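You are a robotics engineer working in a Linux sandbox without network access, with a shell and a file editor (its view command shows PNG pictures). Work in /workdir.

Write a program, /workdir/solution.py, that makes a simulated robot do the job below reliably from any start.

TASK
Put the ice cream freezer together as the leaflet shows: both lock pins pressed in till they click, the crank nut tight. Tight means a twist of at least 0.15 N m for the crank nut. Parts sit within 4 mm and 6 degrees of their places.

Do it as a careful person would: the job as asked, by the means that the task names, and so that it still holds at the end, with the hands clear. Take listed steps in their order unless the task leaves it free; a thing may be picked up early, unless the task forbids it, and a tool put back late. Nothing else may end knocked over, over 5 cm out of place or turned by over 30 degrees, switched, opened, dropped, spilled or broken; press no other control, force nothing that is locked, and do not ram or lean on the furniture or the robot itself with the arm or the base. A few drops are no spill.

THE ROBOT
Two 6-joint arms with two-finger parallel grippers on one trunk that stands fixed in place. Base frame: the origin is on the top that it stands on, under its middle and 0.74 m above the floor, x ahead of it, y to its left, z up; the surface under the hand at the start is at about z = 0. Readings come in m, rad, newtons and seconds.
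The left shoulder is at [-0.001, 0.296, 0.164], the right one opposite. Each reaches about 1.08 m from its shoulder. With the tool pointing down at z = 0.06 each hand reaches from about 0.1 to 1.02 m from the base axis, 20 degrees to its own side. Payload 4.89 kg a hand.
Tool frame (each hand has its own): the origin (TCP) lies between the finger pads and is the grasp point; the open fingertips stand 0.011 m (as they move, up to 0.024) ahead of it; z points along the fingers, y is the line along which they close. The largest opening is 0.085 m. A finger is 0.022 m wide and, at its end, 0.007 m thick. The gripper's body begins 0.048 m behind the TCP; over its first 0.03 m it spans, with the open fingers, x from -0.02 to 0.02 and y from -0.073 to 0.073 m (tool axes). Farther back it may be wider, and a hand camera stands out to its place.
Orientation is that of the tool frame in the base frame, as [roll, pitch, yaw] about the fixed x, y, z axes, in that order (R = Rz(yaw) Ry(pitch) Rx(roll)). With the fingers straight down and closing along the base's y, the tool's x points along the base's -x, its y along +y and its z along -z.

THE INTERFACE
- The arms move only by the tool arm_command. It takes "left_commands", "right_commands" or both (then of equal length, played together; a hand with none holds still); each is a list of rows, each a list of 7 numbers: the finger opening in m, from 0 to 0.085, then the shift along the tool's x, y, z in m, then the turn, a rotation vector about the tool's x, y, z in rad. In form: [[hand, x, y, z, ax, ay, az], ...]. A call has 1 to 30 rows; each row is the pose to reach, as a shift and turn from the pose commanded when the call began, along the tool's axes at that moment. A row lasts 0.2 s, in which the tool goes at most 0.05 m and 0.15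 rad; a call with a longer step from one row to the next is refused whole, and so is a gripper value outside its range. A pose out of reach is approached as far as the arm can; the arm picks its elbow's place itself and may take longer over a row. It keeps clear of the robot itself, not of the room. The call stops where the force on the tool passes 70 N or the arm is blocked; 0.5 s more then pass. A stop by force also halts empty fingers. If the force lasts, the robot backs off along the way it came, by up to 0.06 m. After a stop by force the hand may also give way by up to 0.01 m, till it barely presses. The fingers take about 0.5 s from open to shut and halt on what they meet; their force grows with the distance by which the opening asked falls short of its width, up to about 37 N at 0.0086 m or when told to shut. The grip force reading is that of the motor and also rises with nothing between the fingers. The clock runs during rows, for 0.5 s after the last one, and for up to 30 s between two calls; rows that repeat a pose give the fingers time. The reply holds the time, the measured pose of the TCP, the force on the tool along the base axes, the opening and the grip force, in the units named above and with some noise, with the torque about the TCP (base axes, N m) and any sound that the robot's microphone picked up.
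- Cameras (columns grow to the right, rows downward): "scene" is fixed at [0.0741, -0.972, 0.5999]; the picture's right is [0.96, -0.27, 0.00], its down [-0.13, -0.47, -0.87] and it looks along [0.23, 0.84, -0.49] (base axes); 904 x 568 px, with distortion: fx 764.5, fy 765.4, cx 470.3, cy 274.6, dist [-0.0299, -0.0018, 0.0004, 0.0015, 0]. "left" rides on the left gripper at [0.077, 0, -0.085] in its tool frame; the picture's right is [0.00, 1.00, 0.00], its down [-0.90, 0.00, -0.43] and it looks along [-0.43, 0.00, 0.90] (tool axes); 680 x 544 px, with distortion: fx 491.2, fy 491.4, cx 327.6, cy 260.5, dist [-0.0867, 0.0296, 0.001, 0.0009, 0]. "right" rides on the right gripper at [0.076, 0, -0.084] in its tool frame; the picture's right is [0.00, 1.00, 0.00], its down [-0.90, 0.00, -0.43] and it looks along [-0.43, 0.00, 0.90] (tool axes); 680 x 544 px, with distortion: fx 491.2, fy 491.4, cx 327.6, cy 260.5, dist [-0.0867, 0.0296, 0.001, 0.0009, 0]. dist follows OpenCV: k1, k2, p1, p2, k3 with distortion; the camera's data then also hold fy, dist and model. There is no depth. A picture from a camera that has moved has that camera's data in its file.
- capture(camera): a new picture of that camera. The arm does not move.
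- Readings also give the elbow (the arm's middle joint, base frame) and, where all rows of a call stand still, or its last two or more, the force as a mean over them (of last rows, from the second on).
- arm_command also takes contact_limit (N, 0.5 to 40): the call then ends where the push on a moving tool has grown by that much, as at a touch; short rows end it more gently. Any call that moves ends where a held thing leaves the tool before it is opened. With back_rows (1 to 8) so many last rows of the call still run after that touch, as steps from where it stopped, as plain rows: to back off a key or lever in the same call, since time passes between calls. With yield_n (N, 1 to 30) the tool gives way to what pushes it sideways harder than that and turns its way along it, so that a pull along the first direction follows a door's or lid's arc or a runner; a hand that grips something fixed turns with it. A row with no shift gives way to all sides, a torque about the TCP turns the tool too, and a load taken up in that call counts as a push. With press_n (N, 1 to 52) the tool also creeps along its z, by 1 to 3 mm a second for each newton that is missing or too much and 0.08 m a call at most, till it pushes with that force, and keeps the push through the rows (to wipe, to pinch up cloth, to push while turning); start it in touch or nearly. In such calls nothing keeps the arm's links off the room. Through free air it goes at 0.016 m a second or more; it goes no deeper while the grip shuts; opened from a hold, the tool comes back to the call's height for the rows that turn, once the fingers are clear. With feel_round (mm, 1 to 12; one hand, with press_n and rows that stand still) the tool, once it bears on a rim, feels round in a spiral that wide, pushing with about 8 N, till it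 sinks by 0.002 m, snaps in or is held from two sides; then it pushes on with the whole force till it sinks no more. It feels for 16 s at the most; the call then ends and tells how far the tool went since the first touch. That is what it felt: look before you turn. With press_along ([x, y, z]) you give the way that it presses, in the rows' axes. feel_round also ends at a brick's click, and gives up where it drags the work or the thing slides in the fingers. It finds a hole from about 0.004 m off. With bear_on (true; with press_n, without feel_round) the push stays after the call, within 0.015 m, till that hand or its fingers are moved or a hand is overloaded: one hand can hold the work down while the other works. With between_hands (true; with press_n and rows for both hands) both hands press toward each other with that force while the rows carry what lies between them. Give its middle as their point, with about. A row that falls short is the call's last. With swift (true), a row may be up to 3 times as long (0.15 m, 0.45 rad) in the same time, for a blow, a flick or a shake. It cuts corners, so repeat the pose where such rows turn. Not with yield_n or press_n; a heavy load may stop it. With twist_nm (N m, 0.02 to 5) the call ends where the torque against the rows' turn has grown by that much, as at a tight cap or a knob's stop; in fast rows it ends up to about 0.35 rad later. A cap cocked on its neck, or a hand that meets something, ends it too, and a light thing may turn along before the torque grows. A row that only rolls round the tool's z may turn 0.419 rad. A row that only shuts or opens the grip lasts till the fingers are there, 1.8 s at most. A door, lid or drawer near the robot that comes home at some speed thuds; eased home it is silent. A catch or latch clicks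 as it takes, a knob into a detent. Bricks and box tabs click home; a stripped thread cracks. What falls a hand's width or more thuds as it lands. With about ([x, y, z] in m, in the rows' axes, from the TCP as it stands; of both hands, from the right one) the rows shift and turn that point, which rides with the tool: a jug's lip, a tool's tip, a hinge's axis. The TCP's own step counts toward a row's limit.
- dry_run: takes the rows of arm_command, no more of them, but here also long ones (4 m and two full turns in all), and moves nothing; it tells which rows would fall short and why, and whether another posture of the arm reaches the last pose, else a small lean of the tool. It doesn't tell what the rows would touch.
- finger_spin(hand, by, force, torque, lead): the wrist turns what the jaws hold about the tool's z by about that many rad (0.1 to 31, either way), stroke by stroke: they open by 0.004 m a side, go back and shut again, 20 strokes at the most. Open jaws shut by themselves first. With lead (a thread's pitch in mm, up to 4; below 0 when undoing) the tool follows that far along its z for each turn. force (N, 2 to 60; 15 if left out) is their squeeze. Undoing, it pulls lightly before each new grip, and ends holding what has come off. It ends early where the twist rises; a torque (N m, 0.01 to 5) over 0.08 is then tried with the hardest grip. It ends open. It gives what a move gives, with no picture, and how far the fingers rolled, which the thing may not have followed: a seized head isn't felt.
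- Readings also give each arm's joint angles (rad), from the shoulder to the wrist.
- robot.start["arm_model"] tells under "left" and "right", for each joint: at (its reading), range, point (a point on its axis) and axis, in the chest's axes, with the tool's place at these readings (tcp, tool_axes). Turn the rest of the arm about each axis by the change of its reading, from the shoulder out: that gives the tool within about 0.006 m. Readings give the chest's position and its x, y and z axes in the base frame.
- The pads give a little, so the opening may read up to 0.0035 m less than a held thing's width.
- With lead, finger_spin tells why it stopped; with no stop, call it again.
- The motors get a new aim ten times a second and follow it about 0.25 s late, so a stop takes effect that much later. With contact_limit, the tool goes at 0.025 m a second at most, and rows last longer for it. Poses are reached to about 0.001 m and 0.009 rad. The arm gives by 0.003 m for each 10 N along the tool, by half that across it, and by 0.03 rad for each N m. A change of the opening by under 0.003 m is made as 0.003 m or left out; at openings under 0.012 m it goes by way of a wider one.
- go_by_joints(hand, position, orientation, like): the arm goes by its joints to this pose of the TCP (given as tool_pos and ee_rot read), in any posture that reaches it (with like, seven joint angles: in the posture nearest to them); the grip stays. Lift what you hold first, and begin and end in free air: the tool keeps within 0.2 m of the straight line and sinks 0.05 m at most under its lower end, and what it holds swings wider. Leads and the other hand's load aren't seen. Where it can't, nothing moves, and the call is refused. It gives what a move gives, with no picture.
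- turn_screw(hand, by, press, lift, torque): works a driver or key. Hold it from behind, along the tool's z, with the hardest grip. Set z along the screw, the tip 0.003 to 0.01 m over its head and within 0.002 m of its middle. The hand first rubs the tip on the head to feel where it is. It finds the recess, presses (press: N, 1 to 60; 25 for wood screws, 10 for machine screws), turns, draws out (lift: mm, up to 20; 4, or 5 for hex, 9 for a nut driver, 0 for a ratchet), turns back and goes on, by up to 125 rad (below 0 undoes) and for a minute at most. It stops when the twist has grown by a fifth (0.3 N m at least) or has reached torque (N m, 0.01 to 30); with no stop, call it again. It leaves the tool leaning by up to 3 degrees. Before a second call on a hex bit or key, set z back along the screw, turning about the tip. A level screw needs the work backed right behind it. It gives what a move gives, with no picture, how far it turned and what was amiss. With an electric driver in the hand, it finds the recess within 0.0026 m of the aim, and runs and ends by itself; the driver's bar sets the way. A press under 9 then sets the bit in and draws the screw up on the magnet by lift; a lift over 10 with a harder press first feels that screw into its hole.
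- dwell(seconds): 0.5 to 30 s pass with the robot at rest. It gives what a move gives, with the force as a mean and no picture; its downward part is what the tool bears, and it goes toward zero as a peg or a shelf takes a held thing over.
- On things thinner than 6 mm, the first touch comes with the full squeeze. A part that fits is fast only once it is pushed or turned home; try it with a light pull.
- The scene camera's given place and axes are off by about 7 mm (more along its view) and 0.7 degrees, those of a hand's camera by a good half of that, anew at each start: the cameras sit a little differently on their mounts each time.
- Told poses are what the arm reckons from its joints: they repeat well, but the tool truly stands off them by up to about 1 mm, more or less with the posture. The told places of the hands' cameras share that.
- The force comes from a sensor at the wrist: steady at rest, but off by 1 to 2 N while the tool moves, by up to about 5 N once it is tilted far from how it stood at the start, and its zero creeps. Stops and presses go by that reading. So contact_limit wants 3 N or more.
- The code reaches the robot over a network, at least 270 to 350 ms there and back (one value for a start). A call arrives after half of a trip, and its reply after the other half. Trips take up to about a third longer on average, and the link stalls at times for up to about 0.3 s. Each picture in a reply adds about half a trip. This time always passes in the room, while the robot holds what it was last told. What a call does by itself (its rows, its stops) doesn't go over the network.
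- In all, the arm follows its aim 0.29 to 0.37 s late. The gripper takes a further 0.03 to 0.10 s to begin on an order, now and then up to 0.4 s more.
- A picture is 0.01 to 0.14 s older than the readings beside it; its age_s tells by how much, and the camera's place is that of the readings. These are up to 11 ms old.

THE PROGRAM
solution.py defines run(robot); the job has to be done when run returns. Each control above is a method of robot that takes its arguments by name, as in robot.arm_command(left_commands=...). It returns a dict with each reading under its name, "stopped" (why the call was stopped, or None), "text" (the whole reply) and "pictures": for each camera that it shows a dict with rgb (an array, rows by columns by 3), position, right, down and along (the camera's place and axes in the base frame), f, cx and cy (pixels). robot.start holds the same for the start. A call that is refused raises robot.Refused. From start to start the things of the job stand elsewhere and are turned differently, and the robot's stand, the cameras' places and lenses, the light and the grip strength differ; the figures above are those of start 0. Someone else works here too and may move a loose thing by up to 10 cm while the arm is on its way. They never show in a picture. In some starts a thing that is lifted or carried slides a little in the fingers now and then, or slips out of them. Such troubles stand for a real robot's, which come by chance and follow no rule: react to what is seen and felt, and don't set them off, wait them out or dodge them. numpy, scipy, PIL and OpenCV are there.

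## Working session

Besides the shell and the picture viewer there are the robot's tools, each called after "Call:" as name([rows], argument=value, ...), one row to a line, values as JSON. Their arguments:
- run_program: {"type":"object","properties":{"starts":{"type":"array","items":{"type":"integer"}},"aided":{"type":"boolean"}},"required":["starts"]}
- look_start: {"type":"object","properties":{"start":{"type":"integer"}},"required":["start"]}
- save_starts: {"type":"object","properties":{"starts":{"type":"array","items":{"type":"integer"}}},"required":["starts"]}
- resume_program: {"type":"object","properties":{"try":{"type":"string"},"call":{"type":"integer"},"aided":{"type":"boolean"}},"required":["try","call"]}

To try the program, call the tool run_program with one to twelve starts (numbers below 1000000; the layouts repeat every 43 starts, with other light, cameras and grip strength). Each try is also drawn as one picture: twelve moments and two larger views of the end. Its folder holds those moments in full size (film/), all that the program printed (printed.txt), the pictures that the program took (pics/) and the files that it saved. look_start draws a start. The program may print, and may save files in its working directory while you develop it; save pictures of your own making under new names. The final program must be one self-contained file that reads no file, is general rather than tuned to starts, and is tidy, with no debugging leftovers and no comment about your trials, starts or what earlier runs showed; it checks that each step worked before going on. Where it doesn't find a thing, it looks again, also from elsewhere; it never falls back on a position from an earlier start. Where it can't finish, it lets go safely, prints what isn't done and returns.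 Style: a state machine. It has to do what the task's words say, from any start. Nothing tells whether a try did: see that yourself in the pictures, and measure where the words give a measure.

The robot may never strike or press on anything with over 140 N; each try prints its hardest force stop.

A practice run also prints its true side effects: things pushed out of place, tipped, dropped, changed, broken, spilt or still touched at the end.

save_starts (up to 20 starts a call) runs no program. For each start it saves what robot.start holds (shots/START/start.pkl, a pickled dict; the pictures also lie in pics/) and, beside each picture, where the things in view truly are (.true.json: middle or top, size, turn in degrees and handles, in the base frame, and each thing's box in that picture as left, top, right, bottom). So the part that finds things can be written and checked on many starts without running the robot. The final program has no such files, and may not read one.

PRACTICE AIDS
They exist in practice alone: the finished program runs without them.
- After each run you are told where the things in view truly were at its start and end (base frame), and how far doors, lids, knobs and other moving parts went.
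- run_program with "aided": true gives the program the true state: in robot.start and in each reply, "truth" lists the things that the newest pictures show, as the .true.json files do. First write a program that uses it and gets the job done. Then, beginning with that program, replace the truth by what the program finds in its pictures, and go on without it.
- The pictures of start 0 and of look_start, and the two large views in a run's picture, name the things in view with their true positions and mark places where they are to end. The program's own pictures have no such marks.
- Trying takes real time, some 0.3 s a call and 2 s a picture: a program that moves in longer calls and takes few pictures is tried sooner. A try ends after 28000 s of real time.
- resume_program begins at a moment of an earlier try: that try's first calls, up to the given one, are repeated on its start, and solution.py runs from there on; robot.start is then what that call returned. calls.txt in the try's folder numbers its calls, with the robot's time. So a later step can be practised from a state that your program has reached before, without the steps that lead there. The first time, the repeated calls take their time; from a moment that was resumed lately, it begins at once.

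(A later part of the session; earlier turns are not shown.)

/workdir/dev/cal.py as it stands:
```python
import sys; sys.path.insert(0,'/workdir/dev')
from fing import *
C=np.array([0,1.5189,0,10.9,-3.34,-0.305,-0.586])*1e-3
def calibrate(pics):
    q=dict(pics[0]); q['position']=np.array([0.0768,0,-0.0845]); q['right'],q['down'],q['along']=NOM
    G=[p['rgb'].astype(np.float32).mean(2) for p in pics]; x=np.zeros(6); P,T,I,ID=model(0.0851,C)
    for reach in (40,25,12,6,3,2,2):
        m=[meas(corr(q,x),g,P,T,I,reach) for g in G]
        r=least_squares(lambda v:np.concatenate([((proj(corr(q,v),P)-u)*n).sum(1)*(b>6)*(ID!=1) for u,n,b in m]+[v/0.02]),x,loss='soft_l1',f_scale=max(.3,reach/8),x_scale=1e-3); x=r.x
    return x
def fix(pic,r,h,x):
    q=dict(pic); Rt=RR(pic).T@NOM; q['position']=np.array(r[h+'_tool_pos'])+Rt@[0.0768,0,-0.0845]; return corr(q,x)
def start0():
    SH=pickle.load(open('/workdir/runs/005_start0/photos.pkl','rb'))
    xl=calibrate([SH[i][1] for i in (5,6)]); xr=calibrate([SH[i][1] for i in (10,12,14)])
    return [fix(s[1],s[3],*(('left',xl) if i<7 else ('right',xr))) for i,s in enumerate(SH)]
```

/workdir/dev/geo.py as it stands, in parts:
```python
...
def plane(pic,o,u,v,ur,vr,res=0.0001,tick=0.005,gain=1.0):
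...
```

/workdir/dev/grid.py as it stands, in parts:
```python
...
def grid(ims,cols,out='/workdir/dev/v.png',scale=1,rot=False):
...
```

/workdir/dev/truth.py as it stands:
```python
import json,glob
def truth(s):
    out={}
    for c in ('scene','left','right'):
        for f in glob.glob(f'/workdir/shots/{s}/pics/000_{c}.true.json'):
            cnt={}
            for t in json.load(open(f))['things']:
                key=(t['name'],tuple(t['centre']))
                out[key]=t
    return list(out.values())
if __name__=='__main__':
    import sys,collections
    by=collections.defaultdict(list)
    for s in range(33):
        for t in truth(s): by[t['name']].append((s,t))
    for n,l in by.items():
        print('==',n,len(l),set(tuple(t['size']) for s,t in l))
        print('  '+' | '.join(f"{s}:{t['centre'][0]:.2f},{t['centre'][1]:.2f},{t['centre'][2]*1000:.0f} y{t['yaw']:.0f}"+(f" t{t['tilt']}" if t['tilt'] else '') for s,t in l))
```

View /workdir/dev/v.png

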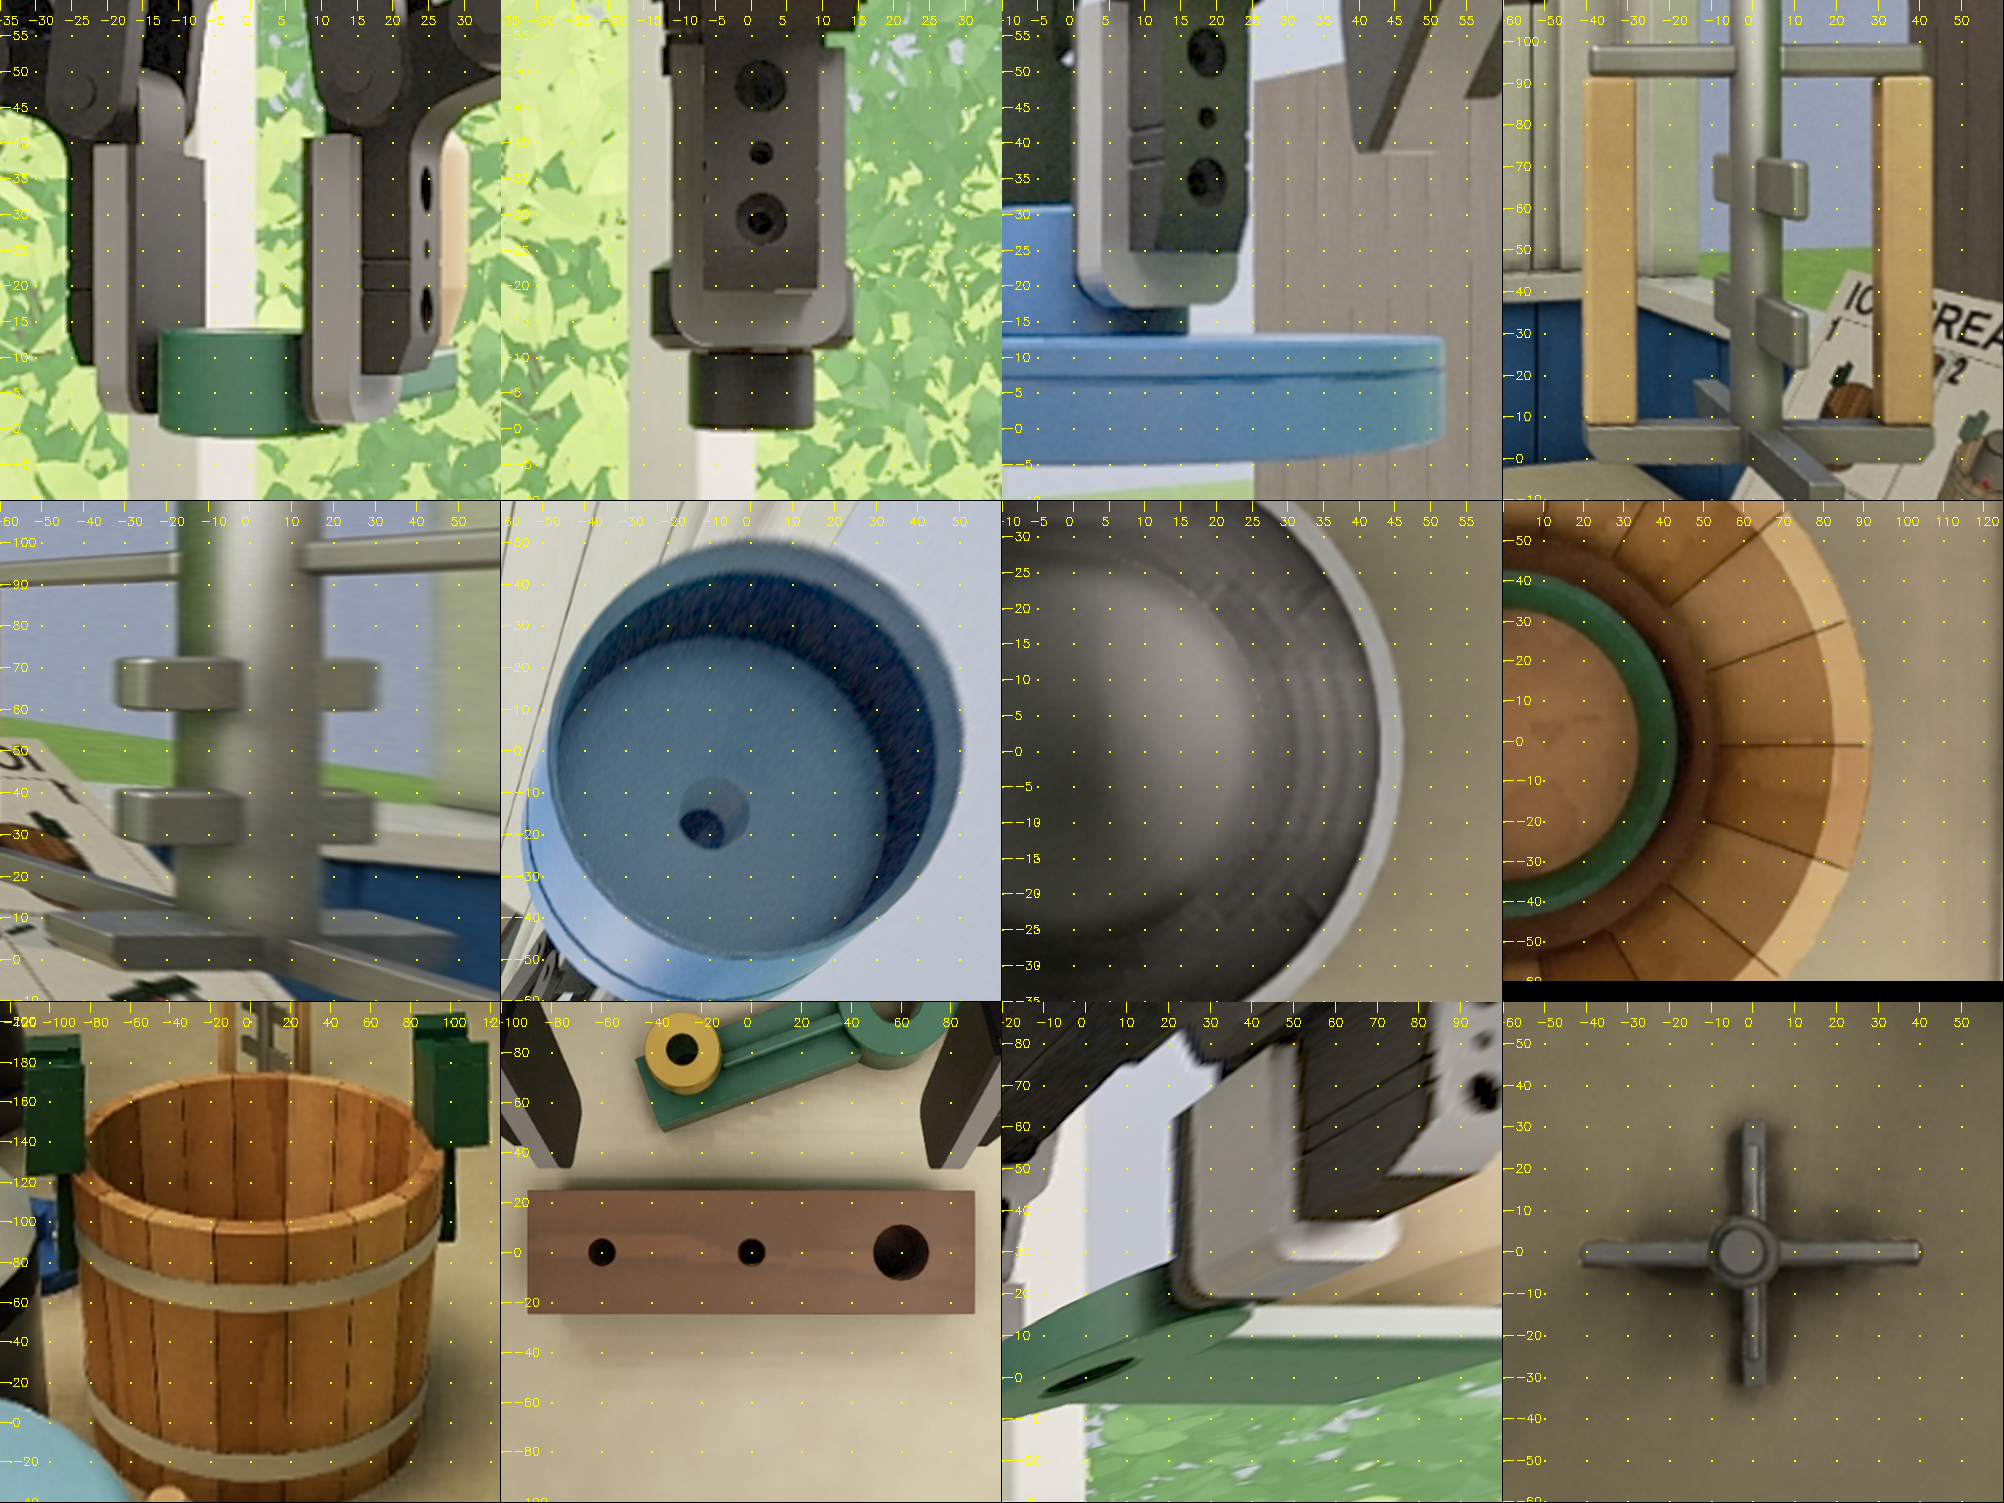

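```bash
cd /workdir
mkdir -p src; cat > src/a_geometry.py <<'E'
"""Assemble the ice cream freezer with two arms and their hand cameras.

The parts are known as simple solids with edges and colours. These models are
matched to pictures, both on the table and in the fingers, and they also serve
to keep the arms clear of everything. The job itself is the state machine in
the class Job. Lengths are in metres, except in the part models (millimetres).
"""
import itertools
from dataclasses import dataclass, field

import cv2
import numpy as np
from scipy import ndimage
from scipy.sparse.csgraph import dijkstra
from scipy.spatial.transform import Rotation

MM = 1e-3
DEG = np.pi / 180
UP = np.array([0.0, 0.0, 1.0])


class Trouble(Exception):
    """A step did not go as it should."""


# --------------------------------------------------------------------- frames

def frame(position=(0, 0, 0), turn=(0, 0, 0)):
    """A 4 x 4 pose from a position and a rotation vector."""
    pose = np.eye(4)
    pose[:3, :3] = cv2.Rodrigues(np.array(turn, float))[0]
    pose[:3, 3] = position
    return pose


def shift(x=0.0, y=0.0, z=0.0):
    return frame((x, y, z))


def yawed(angle):
    return frame(turn=(0, 0, angle))


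def pitched(angle):
    return frame(turn=(0, angle, 0))


def inverse(pose):
    return np.linalg.inv(pose)


def mapped(pose, points):
    """Points given in a frame, as seen from outside it."""
    return np.asarray(points) @ pose[:3, :3].T + pose[:3, 3]


def turn_of(pose):
    return Rotation.from_matrix(pose[:3, :3]).as_rotvec()


def heading(pose):
    """The turn of a pose about the vertical, read from its y axis."""
    return np.arctan2(-pose[0, 1], pose[1, 1])


def lean(pose):
    """The angle between a pose's z axis and the vertical."""
    return np.arccos(np.clip(pose[2, 2], -1, 1))


def wrapped(angle, period=2 * np.pi):
    return (angle + period / 2) % period - period / 2


def unit(vectors):
    return vectors / np.maximum(np.linalg.norm(vectors, axis=-1, keepdims=True), 1e-12)


def ramp(value, zero, one):
    return np.clip((value - zero) / (one - zero), 0, 1)


def blend(first, last, share):
    """The pose a share of the way along the straight line between two poses."""
    step = inverse(first) @ last
    return first @ frame(step[:3, 3] * share, turn_of(step) * share)


HAND_DOWN = pitched(np.pi)


# --------------------------------------------------------------------- solids

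@dataclass(eq=False)
class Solid:
    """A box with these half sizes or, with a hole radius, a ring about its z axis."""
    pose: np.ndarray
    half: np.ndarray
    hole: float = None

    def placed(self, pose):
        return Solid(pose @ self.pose, self.half, self.hole)

    def local(self, points):
        return (points - self.pose[:3, 3]) @ self.pose[:3, :3]

    def distance(self, points):
        """Signed distance of points from the surface."""
        p = self.local(points)
        if self.hole is None:
            excess = np.abs(p) - self.half
        else:
            radius = np.hypot(p[:, 0], p[:, 1])
            across = radius - self.half[0]
            if self.hole:
                across = np.maximum(across, self.hole - radius)
            excess = np.stack([across, np.abs(p[:, 2]) - self.half[2]], 1)
        return np.linalg.norm(np.maximum(excess, 0), axis=1) + np.minimum(excess.max(1), 0)

    def hides(self, eye, points):
        """Which points the solid hides from the eye; grazing rays pass."""
        start = self.local(eye)
        way = self.local(points) - start
        way[np.abs(way) < 1e-9] = 1e-9
        half = self.half - 0.3 * MM
        ends = np.stack([(-half - start) / way, (half - start) / way])
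        near = np.maximum(ends.min(0).max(1), 0)
        far = np.minimum(ends.max(0).min(1), 1 - 1.2 * MM / np.linalg.norm(way, axis=1))
        if self.hole is None:
            return near < far
        closest = -(way[:, :2] @ start[:2]) / (way[:, :2] ** 2).sum(1)
        least, first, last = (np.linalg.norm(start[:2] + way[:, :2] * t[:, None], axis=1)
                              for t in (np.clip(closest, near, far), near, far))
        return (near < far) & (least < half[0]) & (np.maximum(first, last) > self.hole + 0.3 * MM)

    def skin(self, step):
        """Points on the surface, about a step apart."""
        x, y, z = (np.linspace(-h, h, int(np.ceil(2 * h / step)) + 1) for h in self.half)
        if self.hole is None:
            points = np.stack(np.meshgrid(x, y, z), -1).reshape(-1, 3)
            points = points[(np.abs(points) > self.half - 1e-9).any(1)]
        else:
            angles = np.linspace(0, 2 * np.pi, max(12, 3 * len(x)), endpoint=False)
            points = np.array([(self.half[0] * np.cos(a), self.half[0] * np.sin(a), h)
                               for a in angles for h in z])
        return mapped(self.pose, points)


def box(x0, x1, y0, y1, z0, z1):
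    """A box between these bounds (mm)."""
    low, high = np.array([x0, y0, z0]) * MM, np.array([x1, y1, z1]) * MM
    return Solid(frame((low + high) / 2), np.abs(high - low) / 2)


def ring(radius, z0, z1, hole=0, x=0):
    """An upright cylinder, perhaps with a bore (mm)."""
    return Solid(shift(x * MM, 0, (z0 + z1) / 2 * MM),
                 np.array([radius, radius, (z1 - z0) / 2]) * MM, hole * MM)


def rod(start, end, radius):
    """A cylinder between two points (m)."""
    start, end = np.asarray(start, float), np.asarray(end, float)
    way = unit(end - start)
    axis = np.cross(UP, way) + (1e-9, 0, 0)
    pose = frame((start + end) / 2, unit(axis) * np.arccos(np.clip(way[2], -1, 1)))
    return Solid(pose, np.array([radius, radius, np.linalg.norm(end - start) / 2]), 0.0)


def placed(solids, pose):
    return [solid.placed(pose) for solid in solids]


def gaps(solids, points, horizon=0.12):
    """Distance of each point from the nearest solid, as far as the horizon."""
    flat = points.reshape(-1, 3)
    result = np.full(len(flat), horizon)
    low, high = flat.min(0) - horizon, flat.max(0) + horizon
    for solid in solids:
        middle, reach = solid.pose[:3, 3], np.abs(solid.pose[:3, :3]) @ solid.half
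        if (middle + reach > low).all() and (middle - reach < high).all():
            near = np.flatnonzero((np.abs(flat - middle) < reach + horizon).all(1))
            result[near] = np.minimum(result[near], solid.distance(flat[near]))
    return result.reshape(points.shape[:-1])


def hidden(solids, eye, points):
    """Which points lie behind any of the solids, seen from the eye."""
    result = np.zeros(len(points), bool)
    sight = unit(points - eye)
    for solid in solids:
        way = solid.pose[:3, 3] - eye
        spare = way @ way - solid.half @ solid.half
        near = np.flatnonzero(~result & (sight @ way > (np.sqrt(spare) if spare > 0 else -np.inf)))
        if len(near):
            result[near] = solid.hides(eye, points[near])
    return result


E
cat > src/b_parts.py <<'E'
# ---------------------------------------------------------------- part models

def circle(radius, z, count, x=0, y=0):
    """Points and tangents of a level circle (mm)."""
    angles = (np.arange(count) + 0.5) * 2 * np.pi / count
    cos, sin, zero = np.cos(angles), np.sin(angles), np.zeros(count)
    points = np.stack([x + radius * cos, y + radius * sin, z + zero], 1)
    return points * MM, np.stack([-sin, cos, zero], 1)


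def line(start, end, count):
    """Points and tangents of a straight edge (mm)."""
    start, end = np.array(start, float), np.array(end, float)
    shares = (np.arange(count)[:, None] + 0.5) / count
    return (start + (end - start) * shares) * MM, np.tile(unit(end - start), (count, 1))


def fourfold(start, end, count):
    """A straight edge with its mirror images in x and y."""
    signs = [np.array([x, y, 1]) for x in (1, -1) for y in (1, -1)]
    return [line(sign * start, sign * end, count) for sign in signs]


def lobes(z, count):
    """The outline of the nut's knob with its eight lobes."""
    def at(angles):
        radius = 14.45 - 0.55 * np.cos(8 * angles)
        return np.stack([radius * np.cos(angles), radius * np.sin(angles), z + 0 * angles], 1) * MM
    angles = (np.arange(count) + 0.5) * 2 * np.pi / count
    return at(angles), unit(at(angles + 0.01) - at(angles - 0.01))


def spots(*curves):
    return np.vstack([points for points, _ in curves])


@dataclass(eq=False)
class Model:
    """What a kind of thing looks like, in its own frame with z up from its foot."""
    name: str
    solids: list
    edges: list                                  # sharp edges
    colours: dict                                # points that show each colour
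    flanks: list = field(default_factory=list)   # round walls: x, r0, z0, r1, z1, count
    period: float = 2 * np.pi                    # its symmetry about z; 0 if round
    rests: tuple = ((0, 0),)                     # ways to lie: lean (degrees), height (mm)

    def outline(self, eye):
        """Points and tangents of the edges, with the flanks' outlines as seen from the eye."""
        curves = list(self.edges)
        for x, r0, z0, r1, z1, count in self.flanks:
            dx, dy, dz = eye / MM - (x, 0, z0)
            cosine = (r0 + (r1 - r0) / (z1 - z0) * dz) / max(np.hypot(dx, dy), 1e-6)
            if abs(cosine) < 0.9:
                for angle in np.arctan2(dy, dx) + np.arccos(cosine) * np.array([1, -1]):
                    cos, sin = np.cos(angle), np.sin(angle)
                    curves.append(line((x + r0 * cos, r0 * sin, z0),
                                       (x + r1 * cos, r1 * sin, z1), count))
        return np.vstack([c[0] for c in curves]), np.vstack([c[1] for c in curves])


TUB = Model(
    'tub',
    solids=[ring(83, 0, 12), ring(86, 12, 55, 74), ring(89.5, 55, 100, 77), ring(92.5, 100, 140, 81)]
    + [part for s in (1, -1) for part in (
        box(86 * s, 114 * s, -21, 21, 132, 176), box(88 * s, 99 * s, -12, 12, 85, 132),
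        box(86 * s, 114 * s, 17, 21.5, 176, 187), box(86 * s, 114 * s, -21.5, -17, 176, 187))],
    edges=[circle(92.3, 140, 48), circle(83, 140, 48), circle(4.4, 176, 16, 100),
           circle(4.4, 176, 16, -100), *fourfold((114, 1, 176), (114, 15, 176), 4),
           *fourfold((86, 1, 176), (86, 15, 176), 4), *fourfold((88, 21.5, 187), (112, 21.5, 187), 6)],
    colours={'wood': spots(circle(87.5, 140, 28))[[1, 2, 3, 5, 8, 10, 11, 12, 15, 16, 17, 19, 22, 24, 25, 26]],
             'green': spots(*fourfold((90, 10, 176), (110, 10, 176), 3))},
    period=np.pi)

CAN = Model(
    'cream can',
    solids=[ring(46, 0, 3), ring(46, 3, 128, 43)],
    edges=[circle(46, 128, 48), circle(43, 128, 48)],
    flanks=[(0, 46, 10, 46, 120, 8)],
    colours={'edged': spots(circle(44.5, 128, 24)), 'plain': spots(circle(30, 128, 8))},
    period=0)

DASHER = Model(
    'dasher',
    solids=[ring(6, 0, 184), ring(4, 184, 208), box(-41, 41, -2.5, 2.5, 0, 8),
            box(-2.5, 2.5, -41, 41, 0, 8), box(29, 41, -2, 2, 8, 92), box(-41, -29, -2, 2, 8, 92),
            box(-40, 40, -3, 3, 92, 99), box(-2.5, 2.5, -30, 30, 28, 40), box(-2.5, 2.5, -30, 30, 60, 72)],
    edges=[circle(3, 208, 16), *fourfold((10, 2.5, 98.5), (38, 2.5, 98.5), 5),
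           *fourfold((2.5, 10, 72), (2.5, 29, 72), 3), *fourfold((2.5, 10, 8), (2.5, 40, 8), 4),
           *fourfold((41, 1, 12), (41, 1, 88), 4)],
    flanks=[(0, 6, 104, 6, 182, 14), (0, 3.9, 187, 3.9, 206, 8)],
    colours={'edged': spots(line((0, 0, 100), (0, 0, 205), 6), line((-40, 0, 96), (40, 0, 96), 6),
                            line((0, -30, 68), (0, 30, 68), 4), line((0, -41, 5), (0, 41, 5), 4))},
    period=np.pi)

LID = Model(
    'lid',
    solids=[ring(50, 0, 8, 47), ring(50, 8, 12, 6.6), ring(16, 12, 30, 6.6)],
    edges=[circle(50, 12, 48), circle(50, 0, 48), circle(16, 30, 32), circle(6.6, 30, 24)],
    flanks=[(0, 16, 13, 16, 29, 4)],
    colours={'blue': spots(circle(42, 12, 16), circle(11, 30, 4))},
    period=0)

BRIDGE = Model(
    'bridge',
    solids=[box(20, 114, -16, 16, 0, 12), box(-114, -20, -16, 16, 0, 12), ring(25, 0, 18, 11),
            box(24, 80, -3, 3, 12, 17), box(-80, -24, -3, 3, 12, 17)],
    edges=[*fourfold((28, 16, 12), (112, 16, 12), 10), *fourfold((28, 16, 0), (112, 16, 0), 6),
           *fourfold((114, 1, 12), (114, 15, 12), 4), circle(25, 18, 32), circle(11, 18, 24),
           circle(5, 12, 16, 100), circle(5, 12, 16, -100)],
    colours={'green': spots(*fourfold((25, 10, 12), (112, 10, 12), 5), circle(19, 18, 8))},
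    period=np.pi)

PIN = Model(
    'lock pin',
    solids=[ring(4, -25, 0), ring(8.5, 0, 2), ring(11, 2, 15.5), ring(8, 15.5, 20)],
    edges=[circle(6, 20, 20), circle(11, 15.5, 28), circle(11, 2.5, 28), circle(8.5, 0, 20),
           circle(2.5, -25, 8)],
    flanks=[(0, 11, 3, 11, 15, 6), (0, 4, -21, 4, -1, 10), (0, 11, 15.5, 6, 20, 3)],
    colours={'red': spots(circle(6, 5, 4), circle(6, 14, 4))},
    period=0, rests=((90, 11),))

BUSH = Model(
    'bush',
    solids=[ring(10.2, 0, 12, 6.3), ring(15, 12, 23, 6.3)],
    edges=[circle(14.7, 23, 36), circle(6.3, 23, 24), circle(15, 12, 36), circle(9.7, 0, 24),
           circle(6.3, 0, 24)],
    flanks=[(0, 15, 12.5, 15, 22, 5), (0, 10.2, 1, 10.2, 11.5, 5)],
    colours={'brass': spots(circle(10.5, 18, 12))},
    period=0, rests=((0, 0), (180, 23), (69, 9.6), (90, 15)))

CRANK = Model(
    'crank',
    solids=[ring(12.5, 0, 14, 4.2), box(10, 82, -7.5, 7.5, 0, 8), ring(11.5, 8, 46, x=75),
            ring(8, 46, 52, x=75)],
    edges=[circle(12.5, 14, 36), circle(12.5, 0, 24), circle(4.2, 14, 20), circle(7, 52, 16, 75),
           *(line((14, y, z), (66, y, z), 10) for y in (-7.5, 7.5) for z in (0, 8))],
    flanks=[(0, 12.5, 1, 12.5, 13, 4)],
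    colours={'green': spots(circle(8.5, 14, 6), line((15, 0, 6), (55, 0, 6), 6)),
             'beech': spots(circle(4, 45, 4, 75))})

NUT = Model(
    'crank nut',
    solids=[ring(9, 0, 10.5), ring(14.2, 10.5, 22), ring(7, 22, 24)],
    edges=[lobes(22, 64), lobes(10.5, 64), circle(9, 0, 20)],
    flanks=[(0, 9, 1, 9, 10, 3)],
    colours={'black': spots(circle(10, 17, 8))},
    period=np.pi / 4)

HOLDER = Model(
    'pin holder',
    solids=[box(-90, 90, -25, 25, 0, 30)],
    edges=[*fourfold((2, 25, 30), (88, 25, 30), 8), *fourfold((90, 2, 30), (90, 23, 30), 4),
           *fourfold((2, 25, 0), (88, 25, 0), 4), circle(5.5, 30, 16, -60), circle(5.5, 30, 16),
           circle(11.2, 30, 24, 60)],
    colours={'brown': spots(*fourfold((0, 17, 30), (88, 17, 30), 5))})


def on_panel(across, up):
    """A point of the leaflet's slanted face, from its lower edge's middle (mm)."""
    return across, -95 + up * np.cos(55 * DEG), 3 + up * np.sin(55 * DEG)


LEAFLET = Model(
    'leaflet',
    solids=[box(-210, 210, 0, 320, -8, 0).placed(frame(np.array(on_panel(0, 0)) * MM, (55 * DEG, 0, 0))),
            box(-210, 210, -60, 97, 0, 4), box(-150, 150, 20, 97, 0, 150)],
    edges=[line(on_panel(-205, 0), on_panel(205, 0), 30),
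           *(line(on_panel(x, 5), on_panel(x, 315), 20) for x in (-210, 210))],
    colours={})

E
python3 - <<'E'
import sys; sys.path.insert(0,'dev')
from cal import *
from truth import truth
ims=[]
SH,st=pickle.load(open('runs/007_start16/photos.pkl','rb')); FE=pickle.load(open('dev/fingeye.pkl','rb'))
T=[t for t in truth(16) if t['name']=='leaflet'][0]; a=np.radians(T['yaw']); u=np.array([np.cos(a),np.sin(a),0]); v=np.array([-np.sin(a),np.cos(a),0])
c=np.array(T['centre']); c[2]=0.003; up=v*np.cos(np.radians(55))+np.array([0,0,np.sin(np.radians(55))])
for i in (2,16):
    A=SH[i]; p=fix(A[2],A[3],A[1],FE[16,A[1]])
    ims.append(plane(p,c-0.095*v,u,up,(-.24,.24),(-.03,.35),res=.0005,tick=.02))
grid(ims,2)
E
```

```text
(no output)
```

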